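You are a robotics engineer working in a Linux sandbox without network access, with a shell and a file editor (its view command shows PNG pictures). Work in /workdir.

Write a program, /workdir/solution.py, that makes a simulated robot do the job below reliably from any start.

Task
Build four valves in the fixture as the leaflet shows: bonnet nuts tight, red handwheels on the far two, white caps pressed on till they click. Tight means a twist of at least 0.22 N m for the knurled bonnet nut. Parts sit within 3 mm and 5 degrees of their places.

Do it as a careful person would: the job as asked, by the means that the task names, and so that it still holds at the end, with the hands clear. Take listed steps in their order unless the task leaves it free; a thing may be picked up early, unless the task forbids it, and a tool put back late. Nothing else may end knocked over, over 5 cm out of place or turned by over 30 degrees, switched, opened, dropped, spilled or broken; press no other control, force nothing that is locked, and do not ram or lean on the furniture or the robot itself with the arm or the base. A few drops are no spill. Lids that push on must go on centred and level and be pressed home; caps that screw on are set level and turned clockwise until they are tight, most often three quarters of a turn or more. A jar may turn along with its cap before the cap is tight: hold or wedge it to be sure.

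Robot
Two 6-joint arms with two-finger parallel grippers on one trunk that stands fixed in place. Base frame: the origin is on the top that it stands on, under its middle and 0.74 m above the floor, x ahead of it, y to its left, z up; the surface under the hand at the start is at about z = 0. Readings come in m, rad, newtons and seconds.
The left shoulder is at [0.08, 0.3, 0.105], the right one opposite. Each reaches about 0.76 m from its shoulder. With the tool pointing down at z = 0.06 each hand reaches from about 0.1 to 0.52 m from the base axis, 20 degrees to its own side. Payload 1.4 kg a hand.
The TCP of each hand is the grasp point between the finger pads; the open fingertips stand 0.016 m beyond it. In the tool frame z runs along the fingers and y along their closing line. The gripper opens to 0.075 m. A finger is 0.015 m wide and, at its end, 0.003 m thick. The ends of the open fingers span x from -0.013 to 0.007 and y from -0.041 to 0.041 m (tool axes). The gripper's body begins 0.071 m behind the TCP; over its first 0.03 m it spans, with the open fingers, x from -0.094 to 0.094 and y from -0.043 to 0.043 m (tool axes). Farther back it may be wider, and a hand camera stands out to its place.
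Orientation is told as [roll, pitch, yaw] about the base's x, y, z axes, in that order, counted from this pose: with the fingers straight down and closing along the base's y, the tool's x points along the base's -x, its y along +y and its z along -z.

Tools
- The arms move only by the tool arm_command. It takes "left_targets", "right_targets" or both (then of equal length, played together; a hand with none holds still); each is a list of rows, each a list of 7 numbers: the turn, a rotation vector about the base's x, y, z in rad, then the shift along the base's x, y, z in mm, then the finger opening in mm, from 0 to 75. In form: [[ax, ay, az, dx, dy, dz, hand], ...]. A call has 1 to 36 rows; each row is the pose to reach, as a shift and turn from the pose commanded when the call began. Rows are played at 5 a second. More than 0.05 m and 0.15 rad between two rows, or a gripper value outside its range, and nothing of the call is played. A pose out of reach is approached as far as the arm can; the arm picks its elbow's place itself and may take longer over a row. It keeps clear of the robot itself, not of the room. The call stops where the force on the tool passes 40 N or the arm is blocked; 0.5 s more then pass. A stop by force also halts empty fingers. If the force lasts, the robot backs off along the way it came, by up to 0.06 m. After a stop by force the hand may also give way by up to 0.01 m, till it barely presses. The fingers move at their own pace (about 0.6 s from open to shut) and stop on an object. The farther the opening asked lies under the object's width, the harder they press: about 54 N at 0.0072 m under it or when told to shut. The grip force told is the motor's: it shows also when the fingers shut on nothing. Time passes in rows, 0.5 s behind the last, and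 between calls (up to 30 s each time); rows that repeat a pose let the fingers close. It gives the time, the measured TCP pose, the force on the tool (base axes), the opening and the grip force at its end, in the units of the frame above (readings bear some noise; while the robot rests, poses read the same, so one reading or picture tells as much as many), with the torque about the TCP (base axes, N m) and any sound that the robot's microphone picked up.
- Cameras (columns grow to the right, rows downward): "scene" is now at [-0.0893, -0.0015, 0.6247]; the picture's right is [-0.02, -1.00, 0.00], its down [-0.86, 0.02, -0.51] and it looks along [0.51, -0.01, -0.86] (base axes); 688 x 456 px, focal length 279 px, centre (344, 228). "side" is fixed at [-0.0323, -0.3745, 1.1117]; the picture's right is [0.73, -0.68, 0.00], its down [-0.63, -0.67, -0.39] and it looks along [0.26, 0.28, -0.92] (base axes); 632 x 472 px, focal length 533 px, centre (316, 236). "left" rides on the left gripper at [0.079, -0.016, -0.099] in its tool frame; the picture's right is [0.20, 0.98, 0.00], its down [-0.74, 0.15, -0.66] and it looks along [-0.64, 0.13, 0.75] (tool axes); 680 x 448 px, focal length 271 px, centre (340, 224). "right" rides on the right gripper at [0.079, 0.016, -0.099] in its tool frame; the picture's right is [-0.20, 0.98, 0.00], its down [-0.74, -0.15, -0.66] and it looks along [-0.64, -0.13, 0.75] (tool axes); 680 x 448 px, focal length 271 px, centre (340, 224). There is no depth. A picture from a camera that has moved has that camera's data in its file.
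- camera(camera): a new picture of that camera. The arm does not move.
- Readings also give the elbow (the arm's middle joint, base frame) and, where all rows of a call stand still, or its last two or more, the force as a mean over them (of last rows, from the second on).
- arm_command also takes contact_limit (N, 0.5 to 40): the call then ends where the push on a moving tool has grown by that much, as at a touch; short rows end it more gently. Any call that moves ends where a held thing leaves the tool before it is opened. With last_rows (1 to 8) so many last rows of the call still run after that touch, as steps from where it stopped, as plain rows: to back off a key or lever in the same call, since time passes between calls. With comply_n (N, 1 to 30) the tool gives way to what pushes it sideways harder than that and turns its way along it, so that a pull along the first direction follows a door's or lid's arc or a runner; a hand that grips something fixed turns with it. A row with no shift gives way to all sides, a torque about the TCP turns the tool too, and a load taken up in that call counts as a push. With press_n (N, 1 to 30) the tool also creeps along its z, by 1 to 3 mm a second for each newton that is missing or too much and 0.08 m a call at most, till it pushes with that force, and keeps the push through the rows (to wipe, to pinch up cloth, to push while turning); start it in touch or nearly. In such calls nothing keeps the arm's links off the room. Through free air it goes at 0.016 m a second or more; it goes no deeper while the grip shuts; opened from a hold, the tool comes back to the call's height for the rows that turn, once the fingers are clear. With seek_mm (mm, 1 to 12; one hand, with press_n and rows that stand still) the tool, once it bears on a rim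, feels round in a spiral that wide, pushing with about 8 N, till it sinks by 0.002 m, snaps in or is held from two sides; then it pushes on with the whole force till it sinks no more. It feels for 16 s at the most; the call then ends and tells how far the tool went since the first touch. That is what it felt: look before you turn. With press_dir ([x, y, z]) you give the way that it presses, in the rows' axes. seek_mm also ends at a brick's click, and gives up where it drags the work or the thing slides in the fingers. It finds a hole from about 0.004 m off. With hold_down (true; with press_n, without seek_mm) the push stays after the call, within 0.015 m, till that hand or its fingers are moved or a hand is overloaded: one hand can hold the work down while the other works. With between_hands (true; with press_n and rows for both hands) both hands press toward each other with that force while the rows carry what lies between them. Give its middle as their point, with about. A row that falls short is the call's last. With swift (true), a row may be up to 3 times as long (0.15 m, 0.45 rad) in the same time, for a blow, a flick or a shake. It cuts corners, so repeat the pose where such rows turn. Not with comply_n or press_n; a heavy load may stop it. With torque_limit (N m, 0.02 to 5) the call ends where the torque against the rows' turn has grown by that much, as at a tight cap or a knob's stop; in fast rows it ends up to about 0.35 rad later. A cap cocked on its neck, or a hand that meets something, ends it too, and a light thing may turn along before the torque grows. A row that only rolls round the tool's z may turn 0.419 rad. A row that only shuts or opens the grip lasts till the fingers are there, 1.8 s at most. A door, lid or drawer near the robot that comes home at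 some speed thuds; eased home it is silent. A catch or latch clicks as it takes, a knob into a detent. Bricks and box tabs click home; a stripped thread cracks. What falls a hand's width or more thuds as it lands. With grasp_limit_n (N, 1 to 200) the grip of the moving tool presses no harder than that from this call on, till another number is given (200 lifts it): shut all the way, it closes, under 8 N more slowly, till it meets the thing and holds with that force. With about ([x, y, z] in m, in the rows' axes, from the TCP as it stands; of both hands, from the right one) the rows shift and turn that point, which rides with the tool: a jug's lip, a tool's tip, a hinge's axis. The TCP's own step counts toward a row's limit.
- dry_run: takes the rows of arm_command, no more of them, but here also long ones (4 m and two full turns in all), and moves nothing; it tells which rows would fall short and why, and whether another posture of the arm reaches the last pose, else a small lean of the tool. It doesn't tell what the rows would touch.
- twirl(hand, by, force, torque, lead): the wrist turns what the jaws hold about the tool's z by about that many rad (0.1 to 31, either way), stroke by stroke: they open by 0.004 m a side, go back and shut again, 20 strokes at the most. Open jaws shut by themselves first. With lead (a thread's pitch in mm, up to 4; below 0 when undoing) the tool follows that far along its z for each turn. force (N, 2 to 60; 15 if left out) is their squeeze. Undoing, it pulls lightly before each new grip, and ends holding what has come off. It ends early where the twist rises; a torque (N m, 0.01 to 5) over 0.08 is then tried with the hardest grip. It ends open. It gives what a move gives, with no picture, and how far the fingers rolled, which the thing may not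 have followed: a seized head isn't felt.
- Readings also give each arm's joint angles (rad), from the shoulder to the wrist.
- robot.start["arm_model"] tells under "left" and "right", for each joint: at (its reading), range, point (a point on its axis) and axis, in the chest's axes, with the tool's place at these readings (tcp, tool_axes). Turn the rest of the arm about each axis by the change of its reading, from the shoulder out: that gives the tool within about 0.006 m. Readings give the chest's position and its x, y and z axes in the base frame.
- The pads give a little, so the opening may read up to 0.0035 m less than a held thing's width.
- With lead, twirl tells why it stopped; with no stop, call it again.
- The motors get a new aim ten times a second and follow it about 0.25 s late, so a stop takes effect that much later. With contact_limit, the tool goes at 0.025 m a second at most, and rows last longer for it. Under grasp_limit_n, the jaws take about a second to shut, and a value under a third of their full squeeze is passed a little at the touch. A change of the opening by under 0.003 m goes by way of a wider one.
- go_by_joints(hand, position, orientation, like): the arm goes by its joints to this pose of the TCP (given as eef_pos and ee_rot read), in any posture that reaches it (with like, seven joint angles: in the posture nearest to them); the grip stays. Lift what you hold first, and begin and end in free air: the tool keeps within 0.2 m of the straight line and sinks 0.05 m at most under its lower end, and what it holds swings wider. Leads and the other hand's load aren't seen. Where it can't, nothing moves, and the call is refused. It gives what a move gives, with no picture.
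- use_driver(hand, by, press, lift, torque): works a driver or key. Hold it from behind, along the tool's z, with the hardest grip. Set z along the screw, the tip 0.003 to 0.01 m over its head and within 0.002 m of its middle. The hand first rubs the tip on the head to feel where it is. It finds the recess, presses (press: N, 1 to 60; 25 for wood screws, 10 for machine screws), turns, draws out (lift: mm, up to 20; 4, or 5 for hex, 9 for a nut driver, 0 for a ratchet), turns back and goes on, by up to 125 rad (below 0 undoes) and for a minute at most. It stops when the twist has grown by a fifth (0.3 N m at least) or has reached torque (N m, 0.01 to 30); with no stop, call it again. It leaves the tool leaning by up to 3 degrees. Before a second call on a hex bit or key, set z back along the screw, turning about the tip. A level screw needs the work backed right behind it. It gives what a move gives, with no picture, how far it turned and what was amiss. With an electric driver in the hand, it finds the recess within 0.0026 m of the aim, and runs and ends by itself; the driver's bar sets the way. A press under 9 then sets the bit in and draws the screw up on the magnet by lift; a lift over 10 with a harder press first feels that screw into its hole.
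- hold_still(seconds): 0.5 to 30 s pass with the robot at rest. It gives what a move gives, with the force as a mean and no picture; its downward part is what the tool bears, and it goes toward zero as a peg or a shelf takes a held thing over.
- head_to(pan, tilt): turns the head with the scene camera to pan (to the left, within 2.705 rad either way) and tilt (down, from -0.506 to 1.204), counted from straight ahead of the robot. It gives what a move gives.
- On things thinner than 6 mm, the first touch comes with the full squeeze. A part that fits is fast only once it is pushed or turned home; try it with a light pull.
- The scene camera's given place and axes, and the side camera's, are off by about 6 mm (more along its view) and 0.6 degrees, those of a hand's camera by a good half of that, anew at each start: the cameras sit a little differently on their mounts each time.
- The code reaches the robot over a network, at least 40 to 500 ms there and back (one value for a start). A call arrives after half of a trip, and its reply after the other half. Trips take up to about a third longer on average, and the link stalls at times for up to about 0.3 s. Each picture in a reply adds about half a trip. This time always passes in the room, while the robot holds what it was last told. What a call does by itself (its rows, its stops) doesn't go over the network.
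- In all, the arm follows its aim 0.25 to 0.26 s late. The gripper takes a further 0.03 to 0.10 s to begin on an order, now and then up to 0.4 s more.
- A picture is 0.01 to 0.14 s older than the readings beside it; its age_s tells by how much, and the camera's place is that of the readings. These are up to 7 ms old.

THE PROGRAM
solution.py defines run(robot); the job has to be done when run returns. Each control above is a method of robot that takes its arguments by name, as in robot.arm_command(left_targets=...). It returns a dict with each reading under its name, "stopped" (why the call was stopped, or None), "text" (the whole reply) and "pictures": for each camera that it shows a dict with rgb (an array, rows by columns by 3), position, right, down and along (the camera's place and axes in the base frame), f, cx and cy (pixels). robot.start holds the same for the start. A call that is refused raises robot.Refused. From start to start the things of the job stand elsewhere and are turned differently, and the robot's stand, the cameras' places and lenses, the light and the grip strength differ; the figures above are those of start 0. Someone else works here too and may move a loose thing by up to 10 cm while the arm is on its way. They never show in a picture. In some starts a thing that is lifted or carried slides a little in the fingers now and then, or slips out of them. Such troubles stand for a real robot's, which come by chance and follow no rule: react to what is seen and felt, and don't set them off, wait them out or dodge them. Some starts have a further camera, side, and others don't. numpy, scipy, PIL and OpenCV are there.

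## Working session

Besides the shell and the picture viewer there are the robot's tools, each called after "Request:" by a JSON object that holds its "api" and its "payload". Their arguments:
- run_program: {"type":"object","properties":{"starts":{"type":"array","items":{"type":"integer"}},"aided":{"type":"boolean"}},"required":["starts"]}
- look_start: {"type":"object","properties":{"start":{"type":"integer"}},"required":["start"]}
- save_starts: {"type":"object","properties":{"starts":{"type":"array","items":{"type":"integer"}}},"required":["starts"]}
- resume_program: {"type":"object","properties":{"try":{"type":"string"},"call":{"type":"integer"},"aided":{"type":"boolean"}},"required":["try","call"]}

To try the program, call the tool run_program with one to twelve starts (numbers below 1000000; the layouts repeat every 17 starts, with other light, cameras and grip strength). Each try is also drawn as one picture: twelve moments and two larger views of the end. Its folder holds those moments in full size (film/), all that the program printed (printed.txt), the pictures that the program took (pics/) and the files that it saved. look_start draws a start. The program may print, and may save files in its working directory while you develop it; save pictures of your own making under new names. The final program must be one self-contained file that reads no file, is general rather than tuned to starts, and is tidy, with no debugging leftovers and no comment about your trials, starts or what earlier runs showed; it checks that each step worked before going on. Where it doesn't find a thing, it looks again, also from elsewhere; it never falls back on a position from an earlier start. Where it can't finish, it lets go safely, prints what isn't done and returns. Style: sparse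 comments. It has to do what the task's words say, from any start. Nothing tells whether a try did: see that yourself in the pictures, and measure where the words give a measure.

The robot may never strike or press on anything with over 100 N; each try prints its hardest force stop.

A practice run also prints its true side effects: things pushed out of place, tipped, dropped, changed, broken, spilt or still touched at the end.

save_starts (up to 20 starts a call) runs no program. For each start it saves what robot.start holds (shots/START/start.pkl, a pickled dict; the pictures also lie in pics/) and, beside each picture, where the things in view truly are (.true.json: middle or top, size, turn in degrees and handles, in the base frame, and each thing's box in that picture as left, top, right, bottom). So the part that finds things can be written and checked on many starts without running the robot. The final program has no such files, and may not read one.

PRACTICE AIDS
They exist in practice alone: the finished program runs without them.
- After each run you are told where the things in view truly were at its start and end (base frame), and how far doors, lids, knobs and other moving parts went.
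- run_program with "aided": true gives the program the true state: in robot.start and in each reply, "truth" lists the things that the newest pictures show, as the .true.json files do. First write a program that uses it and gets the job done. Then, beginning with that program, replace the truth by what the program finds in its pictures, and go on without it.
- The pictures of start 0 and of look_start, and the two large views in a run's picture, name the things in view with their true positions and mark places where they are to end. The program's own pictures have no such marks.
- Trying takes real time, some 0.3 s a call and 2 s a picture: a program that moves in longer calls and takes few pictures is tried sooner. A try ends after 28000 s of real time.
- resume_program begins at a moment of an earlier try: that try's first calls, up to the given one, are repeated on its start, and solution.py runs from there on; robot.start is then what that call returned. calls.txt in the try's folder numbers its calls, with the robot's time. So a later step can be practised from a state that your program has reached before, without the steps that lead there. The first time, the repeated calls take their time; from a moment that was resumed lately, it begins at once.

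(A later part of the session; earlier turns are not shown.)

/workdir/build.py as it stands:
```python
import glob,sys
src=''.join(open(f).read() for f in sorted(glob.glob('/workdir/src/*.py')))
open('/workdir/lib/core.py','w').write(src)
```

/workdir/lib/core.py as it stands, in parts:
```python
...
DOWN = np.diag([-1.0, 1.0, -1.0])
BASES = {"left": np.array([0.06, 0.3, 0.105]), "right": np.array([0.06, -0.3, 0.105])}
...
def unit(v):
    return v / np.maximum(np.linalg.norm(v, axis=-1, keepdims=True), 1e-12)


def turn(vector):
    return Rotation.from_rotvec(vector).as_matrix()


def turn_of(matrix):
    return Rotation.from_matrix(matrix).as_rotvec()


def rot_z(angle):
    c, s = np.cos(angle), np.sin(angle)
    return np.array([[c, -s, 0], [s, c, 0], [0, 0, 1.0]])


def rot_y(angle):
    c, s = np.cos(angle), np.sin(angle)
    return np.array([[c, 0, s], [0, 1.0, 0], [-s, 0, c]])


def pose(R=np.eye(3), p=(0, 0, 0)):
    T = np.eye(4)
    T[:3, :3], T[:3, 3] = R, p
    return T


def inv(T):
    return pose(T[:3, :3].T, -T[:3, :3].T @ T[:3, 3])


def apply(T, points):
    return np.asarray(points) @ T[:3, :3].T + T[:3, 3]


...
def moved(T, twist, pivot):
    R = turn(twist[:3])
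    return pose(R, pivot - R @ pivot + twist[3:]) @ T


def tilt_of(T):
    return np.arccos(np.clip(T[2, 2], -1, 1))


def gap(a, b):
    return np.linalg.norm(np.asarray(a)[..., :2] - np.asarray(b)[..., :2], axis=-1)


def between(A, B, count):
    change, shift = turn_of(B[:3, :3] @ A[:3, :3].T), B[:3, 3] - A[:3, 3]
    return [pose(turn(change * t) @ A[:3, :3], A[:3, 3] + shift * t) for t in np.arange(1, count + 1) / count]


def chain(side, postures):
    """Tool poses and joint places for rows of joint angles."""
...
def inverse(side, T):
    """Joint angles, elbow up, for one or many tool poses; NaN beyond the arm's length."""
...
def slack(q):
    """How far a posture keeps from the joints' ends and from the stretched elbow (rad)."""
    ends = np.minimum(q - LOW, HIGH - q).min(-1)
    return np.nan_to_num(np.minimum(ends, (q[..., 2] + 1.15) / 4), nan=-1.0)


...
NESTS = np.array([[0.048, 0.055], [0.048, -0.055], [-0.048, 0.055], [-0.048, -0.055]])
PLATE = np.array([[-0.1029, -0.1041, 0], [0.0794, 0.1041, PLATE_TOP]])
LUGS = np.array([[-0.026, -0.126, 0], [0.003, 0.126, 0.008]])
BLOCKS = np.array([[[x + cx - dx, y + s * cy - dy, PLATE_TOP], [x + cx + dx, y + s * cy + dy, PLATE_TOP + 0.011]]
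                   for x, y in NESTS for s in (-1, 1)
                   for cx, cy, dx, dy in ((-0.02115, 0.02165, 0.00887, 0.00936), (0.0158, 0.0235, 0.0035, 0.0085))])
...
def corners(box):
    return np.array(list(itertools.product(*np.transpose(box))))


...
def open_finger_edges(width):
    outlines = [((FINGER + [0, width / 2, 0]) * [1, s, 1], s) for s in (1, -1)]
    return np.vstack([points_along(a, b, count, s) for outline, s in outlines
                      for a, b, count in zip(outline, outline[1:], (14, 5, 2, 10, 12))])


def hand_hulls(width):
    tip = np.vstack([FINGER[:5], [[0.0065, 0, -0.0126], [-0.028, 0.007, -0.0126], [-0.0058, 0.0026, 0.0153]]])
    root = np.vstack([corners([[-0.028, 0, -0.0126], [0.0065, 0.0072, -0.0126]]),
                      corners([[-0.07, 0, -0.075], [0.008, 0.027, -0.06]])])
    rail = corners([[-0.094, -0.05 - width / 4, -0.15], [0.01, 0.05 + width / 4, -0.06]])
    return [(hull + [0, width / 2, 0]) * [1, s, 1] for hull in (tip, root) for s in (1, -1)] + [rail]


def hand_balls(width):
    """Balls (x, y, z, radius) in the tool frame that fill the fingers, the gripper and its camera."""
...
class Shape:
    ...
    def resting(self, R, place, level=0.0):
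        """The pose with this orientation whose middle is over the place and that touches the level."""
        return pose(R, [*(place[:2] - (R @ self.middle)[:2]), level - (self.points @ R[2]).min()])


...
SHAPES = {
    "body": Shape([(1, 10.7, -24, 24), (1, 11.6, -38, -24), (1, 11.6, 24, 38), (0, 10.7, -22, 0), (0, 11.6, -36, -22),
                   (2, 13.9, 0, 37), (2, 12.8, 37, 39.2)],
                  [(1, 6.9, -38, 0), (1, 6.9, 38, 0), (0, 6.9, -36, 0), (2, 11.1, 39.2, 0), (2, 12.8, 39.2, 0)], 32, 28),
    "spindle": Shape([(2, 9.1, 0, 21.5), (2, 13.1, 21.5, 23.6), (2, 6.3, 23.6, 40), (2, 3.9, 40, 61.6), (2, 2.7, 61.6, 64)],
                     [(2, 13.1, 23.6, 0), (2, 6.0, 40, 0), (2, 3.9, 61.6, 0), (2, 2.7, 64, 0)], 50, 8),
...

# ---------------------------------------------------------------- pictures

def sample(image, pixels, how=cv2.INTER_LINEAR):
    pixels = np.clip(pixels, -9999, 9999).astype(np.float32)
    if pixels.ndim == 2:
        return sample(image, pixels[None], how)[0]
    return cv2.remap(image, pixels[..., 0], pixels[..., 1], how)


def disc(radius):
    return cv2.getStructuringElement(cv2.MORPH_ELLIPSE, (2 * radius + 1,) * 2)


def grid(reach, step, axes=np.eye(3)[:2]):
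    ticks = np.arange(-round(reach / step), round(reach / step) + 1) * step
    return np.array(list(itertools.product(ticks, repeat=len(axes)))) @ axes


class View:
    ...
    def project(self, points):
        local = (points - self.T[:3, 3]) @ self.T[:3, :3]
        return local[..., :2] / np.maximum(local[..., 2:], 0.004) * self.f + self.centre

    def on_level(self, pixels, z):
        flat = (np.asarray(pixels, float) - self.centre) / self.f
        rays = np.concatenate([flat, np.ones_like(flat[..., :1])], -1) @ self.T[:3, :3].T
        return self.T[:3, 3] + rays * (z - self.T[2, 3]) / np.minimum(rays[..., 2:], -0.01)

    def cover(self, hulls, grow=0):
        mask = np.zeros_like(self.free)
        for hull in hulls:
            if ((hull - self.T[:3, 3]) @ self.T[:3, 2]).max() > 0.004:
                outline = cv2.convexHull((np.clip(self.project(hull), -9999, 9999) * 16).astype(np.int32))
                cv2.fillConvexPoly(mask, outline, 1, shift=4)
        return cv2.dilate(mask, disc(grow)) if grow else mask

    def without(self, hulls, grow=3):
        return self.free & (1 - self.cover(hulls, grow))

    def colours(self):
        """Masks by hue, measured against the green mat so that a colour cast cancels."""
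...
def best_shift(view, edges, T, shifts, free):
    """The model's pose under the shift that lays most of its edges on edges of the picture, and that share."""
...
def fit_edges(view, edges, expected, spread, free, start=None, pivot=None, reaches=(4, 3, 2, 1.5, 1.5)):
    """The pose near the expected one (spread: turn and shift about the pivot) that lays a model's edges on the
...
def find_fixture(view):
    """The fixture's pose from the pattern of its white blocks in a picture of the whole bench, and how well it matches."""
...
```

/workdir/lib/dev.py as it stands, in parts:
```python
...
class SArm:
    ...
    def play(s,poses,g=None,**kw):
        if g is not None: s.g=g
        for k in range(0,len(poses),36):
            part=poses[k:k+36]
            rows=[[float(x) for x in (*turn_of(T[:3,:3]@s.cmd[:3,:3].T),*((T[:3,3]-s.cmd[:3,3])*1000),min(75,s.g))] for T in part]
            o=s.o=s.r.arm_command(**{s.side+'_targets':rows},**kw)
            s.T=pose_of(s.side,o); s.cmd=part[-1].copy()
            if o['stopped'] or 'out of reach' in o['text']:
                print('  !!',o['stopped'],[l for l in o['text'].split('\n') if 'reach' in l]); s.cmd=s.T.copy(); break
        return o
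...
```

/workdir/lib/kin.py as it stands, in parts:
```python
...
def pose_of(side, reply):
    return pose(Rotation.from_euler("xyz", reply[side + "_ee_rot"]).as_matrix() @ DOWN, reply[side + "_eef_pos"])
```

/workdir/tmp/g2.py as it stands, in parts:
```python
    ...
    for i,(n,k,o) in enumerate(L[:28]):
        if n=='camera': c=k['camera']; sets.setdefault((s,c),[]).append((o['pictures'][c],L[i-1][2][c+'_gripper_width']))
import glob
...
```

View /workdir/tmp/m.png

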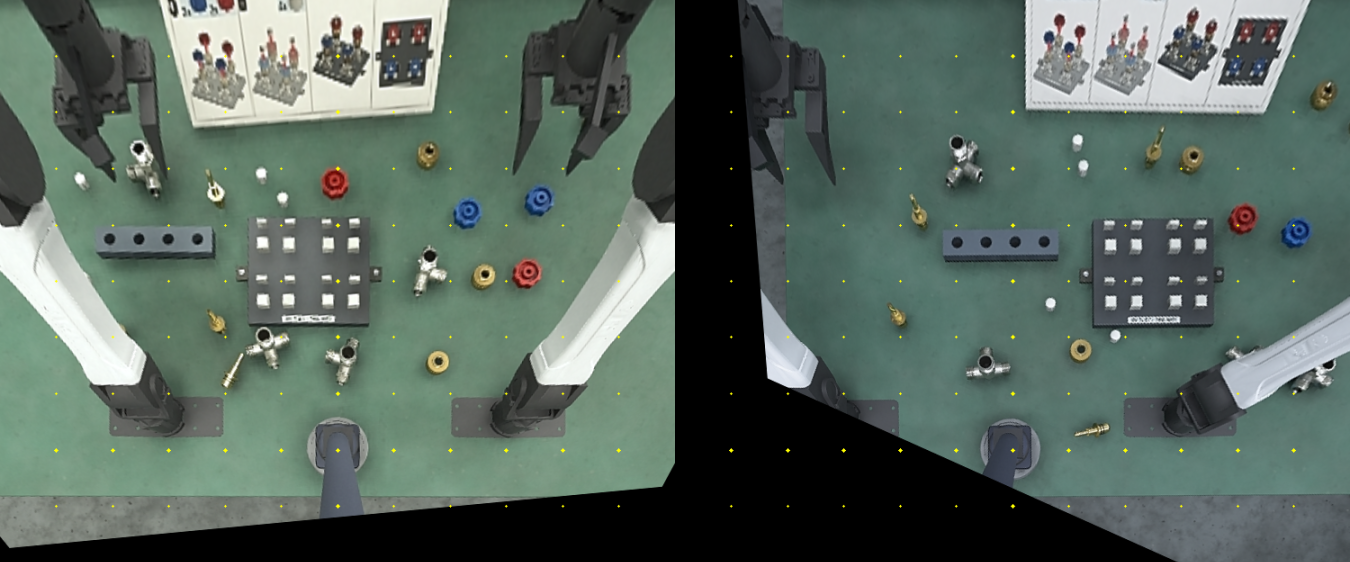

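```bash
cd /workdir
cat > src/c_bench.py <<'EOF'


# ---------------------------------------------------------------- what stands on the bench

HUES = {"body": "grey", "spindle": "brass", "nut": "brass", "red wheel": "red", "blue wheel": "blue", "cap": "grey"}
ON_TABLE = [0.01, 0.01, 0.1, 0.01, 0.01, 0.002]
RACK = np.array([[-0.102, -0.023, 0], [0.102, 0.023, 0.021]])
LEAFLET = np.array([[0, -0.22, 0], [0.12, 0.22, 0.31]])
STAND = [np.array([[-0.03, -0.03, 0], [0.03, 0.03, 0.56]]), np.array([[-0.05, -0.05, 0], [0.05, 0.05, 0.035]])]
STAND += [np.array([[0.024, y - 0.1, 0], [0.096, y + 0.1, 0.004]]) for y in (0.3, -0.3)]


class Thing:
    def __init__(self, kind, T, merit=0.0):
        self.kind, self.shape, self.T, self.merit = kind, SHAPES[kind], T, merit
        self.failures = 0

    @property
    def middle(self):
        return apply(self.T, self.shape.middle)

    @property
    def upright(self):
        return tilt_of(self.T) < 0.2

    def hulls(self):
        return [apply(self.T, hull) for hull in self.shape.hulls]


def ways_to_lie(kind):
    """Orientations in which a part comes to rest: the usual ones, then those of a part that has fallen."""
    yaws = [rot_z(yaw) for yaw in np.radians(np.arange(0, 360, 15))]
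    if kind == "body":
        return yaws, [R @ side for R in yaws for side in (rot_y(1.5), rot_y(-2.35), turn([2.35, 0, 0]), turn([-2.35, 0, 0]))]
    if kind == "spindle":
        return yaws[:1], [R @ rot_y(lean) for R in yaws for lean in (1.38, 1.8)]
    return yaws[:1], [R @ rot_y(np.pi / 2) for R in yaws[:12]]


def match_outline(view, shape, R, blob, origin, free):
    """Rests the shape on the table under a blob; gives the overlap of the two outlines and the pose."""
    middle = np.argwhere(blob).mean(0)[::-1] + origin
    height = (R @ shape.middle)[2] - (shape.points @ R[2]).min()
    aim = view.on_level(middle, height)
    T, overlap = shape.resting(R, aim), 0.0
    for last in (False, True):
        drawn = np.zeros_like(blob)
        for pixels in (view.project(apply(T, shape.points)) - origin).reshape(len(shape.hulls), -1, 2):
            cv2.fillConvexPoly(drawn, cv2.convexHull((np.clip(pixels, -999, 999) * 16).astype(np.int32)), 1, shift=4)
        whole = drawn.sum()
        drawn &= free
        if drawn.sum() < 0.55 * whole + 1:
            return 0.0, T
        overlap = (drawn & blob).sum() / (drawn | blob).sum() * (drawn.sum() / whole) ** 0.3
        if not last:
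            T = pose(p=aim - view.on_level(np.argwhere(drawn).mean(0)[::-1] + origin, height)) @ T
    return overlap, T


def sharpen(view, shape, T, free):
    """Refines the pose of a part on the table by its edges; gives the pose and the share of edges that fit."""
    pixel = np.linalg.norm(T[:3, 3] - view.T[:3, 3]) / view.f
    start, _ = best_shift(view, shape.edges, T, grid(0.003 + 2 * pixel, 1.2 * pixel), free)
    return fit_edges(view, shape.edges, start, ON_TABLE, free, pivot=apply(T, shape.middle), reaches=(3, 2, 1.5, 1.5))[:2]


def identify(view, kinds, blob, origin, free):
    """The part that explains a blob best, or None."""
    window = free[origin[1]:origin[1] + blob.shape[0], origin[0]:origin[0] + blob.shape[1]]
    best = (0.0, None)
    for fallen in (0, 1):
        tried = [(*match_outline(view, SHAPES[kind], R, blob, origin, window), kind)
                 for kind in kinds for R in ways_to_lie(kind)[fallen]]
        for overlap, T, kind in sorted(tried, key=lambda t: -t[0])[:2]:
            if overlap > 0.5:
                pixel = np.linalg.norm(T[:3, 3] - view.T[:3, 3]) / view.f
                T, share = sharpen(view, SHAPES[kind], T, free) if pixel < 0.0015 else (T, 0.55)
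                score = overlap + 0.5 * share - 0.06 * fallen
                if score > max(best[0], 0.85):
                    best = score, Thing(kind, T, score - 250 * pixel)
        if best[0] > 1.15:
            break
    return best[1]


def box_distance(points, box):
    beyond = np.maximum(box[0] - points, points - box[1])
    return np.linalg.norm(np.maximum(beyond, 0), axis=-1) + np.minimum(beyond.max(-1), 0)


def rod_distance(points, a, b):
    along = np.clip(((points - a) * (b - a)).sum(-1) / ((b - a) ** 2).sum(-1), 0, 1)
    return np.linalg.norm(points - a - along[..., None] * (b - a), axis=-1)


def arm_rods(joints):
    """An arm's links as (end, end, radius), from its joint places."""
    foot = joints[..., 0, :] * [1, 1, 0]
    return [(foot, joints[..., 0, :], 0.043)] + [(joints[..., i, :], joints[..., j, :], radius) for i, j, radius in
                                                 ((1, 2, 0.048), (2, 3, 0.045), (3, 4, 0.045), (4, 6, 0.09))]


class Bench:
    def __init__(self, fixture):
        self.fixture = fixture
        self.leaflet = self.rack = None
        self.loose, self.built, self.arms = [], [[] for _ in NESTS], []

    def boxes(self):
        found = [(T, box) for T, box in ((self.leaflet, LEAFLET), (self.rack, RACK)) if T is not None]
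        blocks = np.array([BLOCKS[:, 0].min(0), BLOCKS[:, 1].max(0)])
        return [(self.fixture, box) for box in (PLATE, LUGS, blocks)] + [(np.eye(4), box) for box in STAND] + found

    def mounted(self):
        return [thing for stack in self.built for thing in stack]

    def distance(self, points, ignore=()):
        """Distance of points from everything on the bench but the table and the arms, up to 0.1 m."""
        nearest = np.full(points.shape[:-1], 0.1)
        for T, box in self.boxes():
            nearest = np.minimum(nearest, box_distance(apply(inv(T), points), box))
        for thing in self.loose + self.mounted():
            near = np.abs(points - thing.middle).max(-1) < 0.11
            if thing not in ignore and near.any():
                nearest[near] = np.minimum(nearest[near], thing.shape.distance(apply(inv(thing.T), points[near])))
        return nearest

    def robot_hulls(self, view):
        cube = corners([[-0.8] * 3, [0.8] * 3])
        rods = [rod for arm in self.arms for rod in arm_rods(arm.joint_places())]
        return [np.vstack([a + cube * r, b + cube * r]) for a, b, r in rods if rod_distance(view.T[:3, 3], a, b) > r + 0.05]

    def note_leaflet(self, view):
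        white = view.colours()["white"] & view.without(self.robot_hulls(view))
        for contour in sorted(cv2.findContours(white, cv2.RETR_EXTERNAL, cv2.CHAIN_APPROX_SIMPLE)[0], key=cv2.contourArea)[:-4:-1]:
            ring = view.on_level(cv2.approxPolyDP(cv2.convexHull(contour), 4, True)[:, 0], 0)
            edges = [(a, b) for a, b in zip(ring, np.roll(ring, 1, 0)) if 0.36 < abs(a[1] - b[1]) < gap(a, b) < 0.5]
            if edges:
                a, b = sorted(min(edges, key=lambda e: e[0][0] + e[1][0]), key=lambda p: p[1])
                if 0.3 < a[0] < 0.9:
                    self.leaflet = pose(rot_z(np.arctan2(a[0] - b[0], b[1] - a[1])) @ rot_y(0.55), (a + b) / 2 - [0.008, 0, 0])
                    return

    def note_rack(self, view, slate):
        for contour in cv2.findContours(cv2.morphologyEx(slate, cv2.MORPH_OPEN, disc(1)), cv2.RETR_EXTERNAL, cv2.CHAIN_APPROX_SIMPLE)[0]:
            (x, y), size, angle = cv2.minAreaRect(view.on_level(contour[:, 0], 0.012)[:, :2].astype(np.float32))
            if 0.185 < max(size) < 0.235 and 0.03 < min(size) < 0.075 and gap((x, y), self.fixture[:3, 3]) < 0.5:
                self.rack = pose(rot_z(np.radians(angle + 90 * (size[0] < size[1]))), [x, y, 0])

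    def note(self, view, around=None):
        """Brings the list of loose parts up to date with a picture; gives the parts that it shows."""
        masks = view.colours()
        fixed = [apply(T, corners(box + [[-0.004], [0.004]])) for T, box in self.boxes()]
        fixture, stand = fixed[:3], fixed[3:len(fixed) - (self.rack is not None)]
        clear = view.without(stand + self.robot_hulls(view) + [hull for thing in self.mounted() for hull in thing.hulls()], 2)
        bare = clear & view.without(fixture, 1)
        self.note_rack(view, masks["slate"] & bare)
        for thing in list(self.loose):
            drawn = view.cover(thing.hulls())
            close = np.linalg.norm(thing.middle - view.T[:3, 3]) < 0.4
            if close and sample(clear, view.project(thing.shape.points), cv2.INTER_NEAREST).mean() > 0.7:
                if (drawn & masks["mat"]).sum() > 0.85 * (drawn & clear).sum():
                    self.loose.remove(thing)
        seen = [thing for hue in ("brass", "red", "blue", "grey")
                for thing in self.parts_in(view, hue, masks, bare if hue == "grey" else clear, around)]
        return [self.merge(thing, around is not None) for thing in seen]

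    def parts_in(self, view, hue, masks, free, around):
        mask = cv2.morphologyEx(cv2.morphologyEx(masks[hue] & free, cv2.MORPH_CLOSE, disc(1)), cv2.MORPH_OPEN, disc(1))
        for contour in cv2.findContours(mask, cv2.RETR_EXTERNAL, cv2.CHAIN_APPROX_NONE)[0]:
            x, y, w, h = cv2.boundingRect(contour)
            place = view.on_level([x + w / 2, y + h / 2], 0.012)
            rays = unit(view.on_level(contour[::2, 0], 0.012) - view.T[:3, 3])
            size = np.linalg.norm(np.ptp(rays, axis=0)) * np.linalg.norm(place - view.T[:3, 3])
            kinds = [kind for kind, shape in SHAPES.items()
                     if HUES[kind] == hue and 0.4 < size / np.linalg.norm(np.ptp(shape.points, axis=0)) < 1.4]
            if (not kinds or rays[:, 2].mean() > -0.35 or min(gap(place, base) for base in BASES.values()) > 0.75
                    or place[0] < -0.1 or (around is not None and gap(place, around) > 0.13)):
                continue
            origin = np.maximum([x - w // 2 - 4, y - h // 2 - 4], 0)
            window = np.s_[origin[1]:y + h + h // 2 + 4, origin[0]:x + w + w // 2 + 4]
            blob = cv2.drawContours(np.zeros_like(mask), [contour], 0, 1, -1)[window] & free[window]
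            if hue == "grey" and (blob & masks["white"][window]).sum() < (0.03 if "body" in kinds else 0.15) * blob.sum():
                continue
            thing = identify(view, kinds, blob, origin, free)
            if thing:
                yield thing

    def merge(self, new, fresh):
        for old in self.loose:
            if HUES[old.kind] == HUES[new.kind] and gap(old.middle, new.middle) < 0.008 + max(old.shape.radius, new.shape.radius):
                if new.merit > old.merit - 0.15 * fresh:
                    old.kind, old.shape, old.T, old.merit = new.kind, new.shape, new.T, new.merit
                return old
        self.loose.append(new)
        return new
EOF
cat > src/d_arm.py <<'EOF'


# ---------------------------------------------------------------- one arm

ERROR_MEAN = np.array([0, -0.015, 0] + [0] * 9)
ERROR_SPREAD = np.array([0.008, 0.01, 0.02, 0.015, 0.015, 0.008] + [0.01] * 3 + [0.06] * 3)


class Trouble(Exception):
    """A step went wrong and has to be tried afresh."""


def sag(q):
    return np.sin(q @ np.array([[0, 0, 0], [1, 1, 0], [0, 1, 0], [0, 1, 0], [0, 0, 1], [0, 0, 0]])) @ \
        np.array([[0, 0.006, 0, 0, 0, 0], [0, 0, 0, -0.01, 0, 0], [0, 0, 0, 0, -0.008, 0]])


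class Arm:
    """Poses are true ones, in the bench's frame. The arm's errors (base pose, joint zeros) are learnt from pictures
    of the fixture."""

    def __init__(self, robot, side):
        self.robot, self.side, self.outward = robot, side, 1 if side == "left" else -1
        self.bench = self.held = None
        self.read(robot.start)
        self.aim, self.opening = self.reading, min(self.width, 0.075)
        self.mount = inv(self.reading) @ View(robot.start["pictures"][side]).T
        self.sightings, self.drift = [], np.eye(4)
        self.use_errors(ERROR_MEAN)
        self.rest = np.array([1.7 * self.outward, -0.2, 0.32, -0.2, 0, 0])

    def read(self, reply):
        self.reply = reply
        self.reading = pose(Rotation.from_euler("xyz", reply[self.side + "_ee_rot"]).as_matrix() @ DOWN, reply[self.side + "_eef_pos"])
        self.q, self.width = inverse(self.side, self.reading), reply[self.side + "_gripper_width"]

    def use_errors(self, errors):
        self.errors, self.base = errors, moved(np.eye(4), errors[:6], BASES[self.side] * [1, 1, 0] + [0.25, 0, 0])

    def true_poses(self, postures):
        postures = np.asarray(postures)
        T, joints = chain(self.side, postures + self.errors[6:] + sag(postures))
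        return self.drift @ self.base @ T, apply(self.drift @ self.base, joints)

    @property
    def T(self):
        return self.true_poses([self.q])[0][0]

    def joint_places(self):
        return self.true_poses([self.q])[1][0]

    def posture(self, T):
        q = inverse(self.side, inv(self.drift @ self.base) @ np.asarray(T)) - self.errors[6:]
        return q - sag(q - sag(q))

    def learn(self, camera):
        self.sightings.append((self.q, camera @ inv(self.mount)))
        postures, seen = (np.array(column) for column in zip(*self.sightings))

        def misfit(errors):
            self.use_errors(errors)
            T = self.true_poses(postures)[0]
            return np.r_[turn_of(T[:, :3, :3] @ seen[:, :3, :3].transpose(0, 2, 1)).ravel() / 0.004,
                         (T - seen)[:, :3, 3].ravel() / 0.001, (errors - ERROR_MEAN) / ERROR_SPREAD]

        self.drift = np.eye(4)
        self.use_errors(least_squares(misfit, self.errors, x_scale=ERROR_SPREAD, loss="soft_l1", f_scale=2, max_nfev=20).x)

    # ---- seeing

    def look(self):
        view = View(self.robot.camera(camera=self.side)["pictures"][self.side])
        view.T = self.mount
        view.free = view.without(hand_hulls(self.width), 2)
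        view.T = self.T @ self.mount
        return view

    def fit_mount(self):
        """Finds where the camera sits on the hand from the outline of the open fingers."""
        view = View(self.robot.camera(camera=self.side)["pictures"][self.side])
        view.T = np.eye(4)
        rows = open_finger_edges(self.width)
        shifts = grid(1, 0.2, np.diag([0.005, 0.005, 0.014]))
        start, _ = best_shift(view, lambda eye: rows, inv(self.mount), shifts, view.free)
        T, share, _ = fit_edges(view, lambda eye: rows, inv(self.mount), [0.004] * 3 + [0.002, 0.002, 0.005], view.free,
                                start, np.zeros(3))
        return share, inv(T)

    def sight_fixture(self, view, rough=False):
        """The camera's true pose as the fixture's blocks show it, or None."""
        hulls = [hull for thing in self.bench.mounted() + self.bench.loose for hull in thing.hulls()]
        free = view.without(hulls + [apply(self.T, hull) for hull in (self.held.hulls() if self.held else [])])
        tries = [(np.zeros(3), 0.008)] * (not rough) + [(np.zeros(3), 0.04)] + [(0.06 * s * d, 0.04) for d in np.eye(3) for s in (1, -1)]
        best = (None, 0.5, 0)
        for lean, reach in tries:
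            guess = moved(self.bench.fixture, np.r_[lean, 0, 0, 0], view.T[:3, 3])
            start, _ = best_shift(view, block_edges, guess, grid(reach, 0.002), free)
            fit = fit_edges(view, block_edges, self.bench.fixture, np.repeat([0.1, 0.03] if rough else [0.01, 0.003], 3), free,
                            start, self.T[:3, 3], (10, 8, 6) * rough + (4, 3, 2, 1.5, 1.5))
            if fit[1] > best[1] and fit[2] > 35:
                best = fit
            if best[1] > 0.68:
                break
        return None if best[0] is None else self.bench.fixture @ inv(best[0]) @ view.T

    def look_at_fixture(self):
        """A picture whose pose, like the arm's from now on, is set right by the fixture if it shows."""
        view = self.look()
        camera = self.sight_fixture(view)
        if camera is not None:
            self.drift, view.T = camera @ inv(view.T) @ self.drift, camera
        return view

    # ---- moving

    def play(self, postures, opening=None, **options):
        """Sends one row per posture; tells whether all of them ran."""
        self.opening = self.opening if opening is None else min(opening, 0.075)
        poses, last = [], self.aim
        for T in chain(self.side, np.asarray(postures))[0]:
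            steps = max(np.linalg.norm(T[:3, 3] - last[:3, 3]) / 0.048, np.linalg.norm(turn_of(T[:3, :3] @ last[:3, :3].T)) / 0.145)
            poses += between(last, T, int(steps) + 1)
            last = T
        for k in range(0, len(poses), 36):
            rows = [np.r_[turn_of(T[:3, :3] @ self.aim[:3, :3].T), (T[:3, 3] - self.aim[:3, 3]) * 1000, self.opening * 1000].tolist()
                    for T in poses[k:k + 36]]
            self.read(self.robot.arm_command(**{self.side + "_targets": rows}, **options))
            if self.reply["stopped"] or "out of reach" in self.reply["text"]:
                self.aim = self.reading
                return False
            self.aim = poses[k:k + 36][-1]
        return True

    def aimed(self):
        return self.true_poses([inverse(self.side, self.aim)])[0][0]

    def follow(self, poses, opening=None, **options):
        postures = self.posture(poses)
        if slack(postures).min() < -0.01:
            raise Trouble("the way is out of reach")
        return self.play(postures, opening, **options)

    def line(self, T, step=0.01, opening=None, **options):
        start = self.aimed()
        return self.follow(between(start, T, int(np.linalg.norm(T[:3, 3] - start[:3, 3]) / step) + 1), opening, **options)

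    def grip(self, opening, **options):
        return self.play([inverse(self.side, self.aim)], opening, **options)

    def settle(self, T, tolerance, point=(0, 0, 0), tries=6):
        """Nudges the command until a point of the tool is where the pose has it, for the joints stick and give."""
        for k in range(tries):
            miss = apply(T, point) - apply(self.T, point)
            if np.linalg.norm(miss * [1, 1, 0.6]) < tolerance:
                return True
            self.follow([pose(p=miss * 0.85) @ self.aimed()])
        return False

    def room(self, postures, width, ignore=(), load=None):
        """For each posture the hand's distance from things and from the robot, and its height over the table."""
        T, joints = self.true_poses(postures)
        balls = hand_balls(width)
        if load is not None:
            balls = np.vstack([balls, np.c_[load, np.zeros(len(load))]])
        points = np.einsum("nij,bj->nbi", T[:, :3, :3], balls[:, :3]) + T[:, None, :3, 3]
        nearest = self.bench.distance(points, ignore)
        others = [rod for arm in self.bench.arms if arm is not self for rod in arm_rods(arm.joint_places())]
        for a, b, radius in arm_rods(joints[:, None])[:2] + others:
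            nearest = np.minimum(nearest, rod_distance(points, a, b) - radius - 0.005)
        return (nearest - balls[:, 3]).min(1), (points[..., 2] - balls[:, 3]).min(1)

    def raised(self, q, height):
        """A posture near q with the hand at about that height: the tool leans and draws in as far as needed."""
        T = self.true_poses([q])[0][0]
        if T[2, 3] >= height:
            return q
        across, outward = rot_z(q[0])[:, 1], rot_z(q[0])[:, 0]
        tries = sorted(itertools.product(np.arange(0, 0.7, 0.07), np.arange(0, 0.12, 0.02)), key=lambda t: t[0] + 12 * t[1])
        postures = self.posture([pose(turn(-lean * across) @ T[:3, :3], [*T[:2, 3], height] - back * outward) for lean, back in tries])
        good = slack(postures) > 0.02
        return postures[good.argmax()] if good.any() else q

    def travel(self, goal, opening=None):
        """Goes to a posture by the quickest of some ways over and around things that keeps clear of them."""
        start = inverse(self.side, self.aim)
        load = apply(self.held.T, self.held.shape.points[::5]) if self.held else None
        width = max(self.width, opening or 0)
        ways = [[start, goal]]
        for height in (0.09, 0.13, 0.17, 0.21):
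            a, b = self.raised(start, height), self.raised(goal, height)
            ways.append([start, a, b, goal])
        for shoulder in (0.1, 0.45):
            c, d = (np.array([q[0], shoulder, -0.15 - shoulder, -0.1, 0, q[5]]) for q in (a, b))
            ways += [[start, a, (c + d) / 2, b, goal], [start, a, c, d, b, goal], [start, a, c * 0.7, d * 0.7, b, goal]]
        best = (-1.0, None)
        for way in ways:
            fine = np.vstack([np.linspace(p, q, 2 + int(np.abs(p - q).max() / 0.03)) for p, q in zip(way, way[1:])])
            room = np.minimum(*self.room(fine, width, load=load))
            T = chain(self.side, fine)[0]
            ends = [room[k] + 0.25 * np.linalg.norm(T[:, :3, 3] - T[k, :3, 3], axis=1) - 0.004 for k in (0, -1)]
            spare = (room - np.minimum(np.minimum(*ends), 0.018)).min()
            if spare > best[0]:
                best = spare, fine, T
            if spare >= 0:
                break
        if best[0] < -0.01:
            raise Trouble("no clear way")
        _, fine, T = best
        shifts = np.linalg.norm(np.diff(T[:, :3, 3], axis=0), axis=1)
        turns = np.linalg.norm(turn_of(T[1:, :3, :3] @ T[:-1, :3, :3].transpose(0, 2, 1)), axis=1)
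        rows = np.r_[0, np.cumsum(np.max([shifts / 0.04, turns / 0.14, np.abs(np.diff(fine, axis=0)).max(1) / 0.2], 0) + 1e-9)]
        ticks = np.r_[np.arange(0.5, rows[-1] - 0.6, 1), max(rows[-1] - 0.3, 0), rows[-1]]
        if not self.play(np.transpose([np.interp(ticks, rows, angles) for angles in fine.T]), opening):
            raise Trouble("the arm was stopped on its way")

    def park(self):
        self.drift = np.eye(4)
        if np.abs(self.q - self.rest).max() > 0.1:
            self.travel(self.rest)
EOF
cat > src/e_survey.py <<'EOF'


# ---------------------------------------------------------------- first look round


def blocks_in_view(arm, T):
    """For tool poses, how many of the fixture's blocks the hand's camera sees beside the fingers."""
    cameras = T @ arm.mount
    local = np.einsum("nji,nbj->nbi", cameras[:, :3, :3], apply(arm.bench.fixture, BLOCKS.mean(1)) - cameras[:, None, :3, 3])
    u, v = np.abs(local[..., 0] / local[..., 2]), local[..., 1] / local[..., 2]
    return ((local[..., 2] > 0) & (u < 1.15) & (v > -0.76) & (v < np.minimum(u - 0.35, 0.3))).sum(1)


def head_view(robot, pan, tilt):
    robot.head_to(pan=float(pan), tilt=tilt)
    return View(robot.camera(camera="scene")["pictures"]["scene"])


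def open_bench(robot, arms):
    """Swings both arms aside, high over the parts, and finds the fixture and the leaflet with the head's camera."""
    for arm in arms:
        high = np.r_[arm.q[0], arm.rest[1:]]
        arm.play(np.vstack([np.linspace(arm.q, arm.raised(arm.q, 0.15), 3)[1:], np.linspace(arm.raised(arm.q, 0.15), high, 7)[1:]]), 0.075)
        fits = [arm.fit_mount()]
        for share in (0.5, 1):
            arm.play(np.linspace(arm.q, high + share * (arm.rest - high), 8)[1:])
            if max(fit[0] for fit in fits) < 0.85:
                fits.append(arm.fit_mount())
        arm.mount = max(fits, key=lambda fit: fit[0])[1]
    for pan in (0, 0.6, -0.6):
        fixture, score = find_fixture(head_view(robot, pan, 0.95))
        if score > 0.5:
            break
    else:
        raise Trouble("the fixture is not in sight")
    view = head_view(robot, np.arctan2(fixture[1, 3], fixture[0, 3] + 0.3), 0.85)
    start, _ = best_shift(view, block_edges, fixture, grid(0.012, 0.002), view.free)
    bench = Bench(fit_edges(view, block_edges, start, [1e-5, 1e-5, 0.03, 0.01, 0.01, 1e-6], view.free, reaches=(1.5, 1.5))[0])
    bench.arms = arms
    for arm in arms:
        arm.bench = bench
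    bench.note_leaflet(view)
    bench.note_rack(view, view.colours()["slate"])
    return bench


def calibrate(arm):
    """Shows the fixture to the hand's camera in postures that differ as much as may be, and learns the arm's errors."""
    low, high = [-2, -0.3, -0.9, -0.5, -0.3, -1.7], [2, 0.8, 0.5, -0.1, 0.3, 1.7]
    postures = np.random.default_rng(1).uniform(low, high, (6000, 6))
    T = arm.true_poses(postures)[0]
    distance = gap((T @ arm.mount)[:, :3, 3], arm.bench.fixture[:3, 3])
    good = (T[:, 2, 3] > 0.125) & (T[:, 2, 3] < 0.21) & (T[:, 2, 2] < -0.9) & (blocks_in_view(arm, T) >= 11)
    postures = postures[good][np.argsort(distance[good])[:150]]
    postures = postures[arm.room(postures, 0.075)[0] > 0.05]
    chosen = [postures[0]]
    while len(chosen) < 10:
        apart = np.linalg.norm((postures[:, None] - np.array(chosen)) * [2, 1, 1, 2, 2, 1], axis=2).min(1)
        chosen.append(postures[apart.argmax()])
    for q in sorted(chosen[:6], key=lambda q: -arm.outward * (q[0] + q[5])) + chosen[6:]:
        if len(arm.sightings) == 6:
            break
        arm.travel(q, 0.01)
        camera = arm.sight_fixture(arm.look(), rough=True)
        if camera is not None:
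            arm.learn(camera)
    if len(arm.sightings) < 3:
        raise Trouble(f"the {arm.side} hand's camera does not find the fixture")


def sweep(arm, reach=0.0, roll=0.0):
    """Looks over one arm's side of the bench with its hand's camera."""
    for bearing in np.linspace(-1.3, 1.7, 7):
        q = arm.rest + [arm.outward * bearing - arm.rest[0], reach, -1.3 * reach, 0, 0, roll]
        if arm.room([q], 0.01)[0][0] > 0.025:
            arm.travel(q, 0.01)
            arm.bench.note(arm.look())
    arm.park()
EOF
cat > lib/dbg.py <<'EOF'
import pickle,time,sys
import numpy as np
np.set_printoptions(precision=4,suppress=True,linewidth=170)
class Log:
    def __init__(s,robot):
        s._r=robot; s.start=robot.start; s.Refused=robot.Refused; s.n=0
        s._f=open('log.pkl','wb'); pickle.dump(('start',{},robot.start),s._f)
    def __getattr__(s,name):
        if name.startswith('__'): raise AttributeError(name)
        def call(**kw):
            o=getattr(s._r,name)(**kw); s.n+=1
            extra=[l for l in o['text'].split('\n') if not l.startswith(('left_','right_','chest','head','clock','stops so','left joints','right joints','taken'))]
            if extra: print(f'   [{s.n}]',name,extra)
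            pickle.dump((name,kw,o),s._f); s._f.flush()
            return o
        return call
    def __reduce__(s): return (type(None),())
EOF
python3 build.py; cat > solution.py <<'EOF'
import os; os.environ['OPENBLAS_NUM_THREADS']='1'
import sys; sys.path.insert(0,'/workdir/lib')
from dbg import *
from core import *
def run(robot):
    robot=Log(robot); t=time.time()
    arms=[Arm(robot,s) for s in BASES]
    bench=open_bench(robot,arms)
    for a in arms:
        calibrate(a); sweep(a)
    pickle.dump(bench,open(f'bench{robot.n}.pkl','wb'))
    print(robot.n,bench.fixture[:2,3],bench.leaflet is not None,bench.rack is not None,[sum(t.kind==k for t in bench.loose) for k in SHAPES],int(time.time()-t),int(time.process_time()))
    for pan in (-0.7,0,0.7): head_view(robot,pan,1.1)
EOF
df -h /workdir | tail -1
```

```text
/dev/vda        252G  2.0G   80G   3% /
```

Request:
{"api": "run_program", "payload": {"starts": [0], "aided": true}}

```text
start 0: the program ran to its end; ended at 89 s after 57 calls; force stops 0; side effects: none; picture: runs/005_start0/film.png
truly, at the start (base frame, m): nickel-plated valve body middle [0.154, 0.183, 0.025], turned 84.0 degrees; valve spindle middle [0.23, 0.155, 0.032], turned -124.0 degrees; red handwheel middle [0.504, -0.164, 0.007], turned -139.0 degrees; nickel-plated valve body middle [0.507, 0.026, 0.025], turned -171.0 degrees; valve spindle middle [0.149, -0.073, 0.032], turned 61.0 degrees; red handwheel middle [0.428, -0.568, 0.007], turned 162.0 degrees; nickel-plated valve body middle [0.215, -0.239, 0.025], turned 51.0 degrees; valve spindle middle [0.305, 0.235, 0.032], turned 175.0 degrees; blue handwheel middle [0.407, -0.482, 0.007], turned -148.0 degrees; nickel-plated valve body middle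 [0.561, -0.4, 0.025], turned 163.0 degrees; valve spindle middle [0.432, 0.195, 0.032], turned -13.0 degrees; blue handwheel middle [0.473, -0.246, 0.007], turned 26.0 degrees; knurled bonnet nut middle [0.149, -0.138, 0.009], turned -115.0 degrees; white spindle cap middle [0.341, 0.38, 0.007], turned 129.0 degrees; knurled bonnet nut middle [0.351, -0.222, 0.009], turned 127.0 degrees; white spindle cap middle [0.141, 0.283, 0.007], turned 174.0 degrees
truly, at the end (base frame, m): nickel-plated valve body middle [0.154, 0.183, 0.025], turned 84.0 degrees; valve spindle middle [0.23, 0.155, 0.032], turned -124.0 degrees; red handwheel middle [0.504, -0.164, 0.007], turned -139.0 degrees; nickel-plated valve body middle [0.507, 0.026, 0.025], turned -171.0 degrees; valve spindle middle [0.149, -0.073, 0.032], turned 61.0 degrees; red handwheel middle [0.428, -0.568, 0.007], turned 162.0 degrees; nickel-plated valve body middle [0.215, -0.239, 0.025], turned 51.0 degrees; valve spindle middle [0.305, 0.235, 0.032], turned 175.0 degrees; blue handwheel middle [0.407, -0.482, 0.007], turned -148.0 degrees; nickel-plated valve body middle [0.561, -0.4, 0.025], turned 163.0 degrees; valve spindle middle [0.432, 0.195, 0.032], turned -13.0 degrees; blue handwheel middle [0.473, -0.246, 0.007], turned 26.0 degrees; knurled bonnet nut middle [0.149, -0.138, 0.009], turned -115.0 degrees; white spindle cap middle [0.341, 0.38, 0.007], turned 129.0 degrees; knurled bonnet nut middle [0.351, -0.222, 0.009], turned 127.0 degrees; white spindle cap middle [0.141, 0.283, 0.007], turned 174.0 degrees
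51 [ 0.3259 -0.046 ] True False [0, 0, 0, 0, 0, 0] 97 4
```

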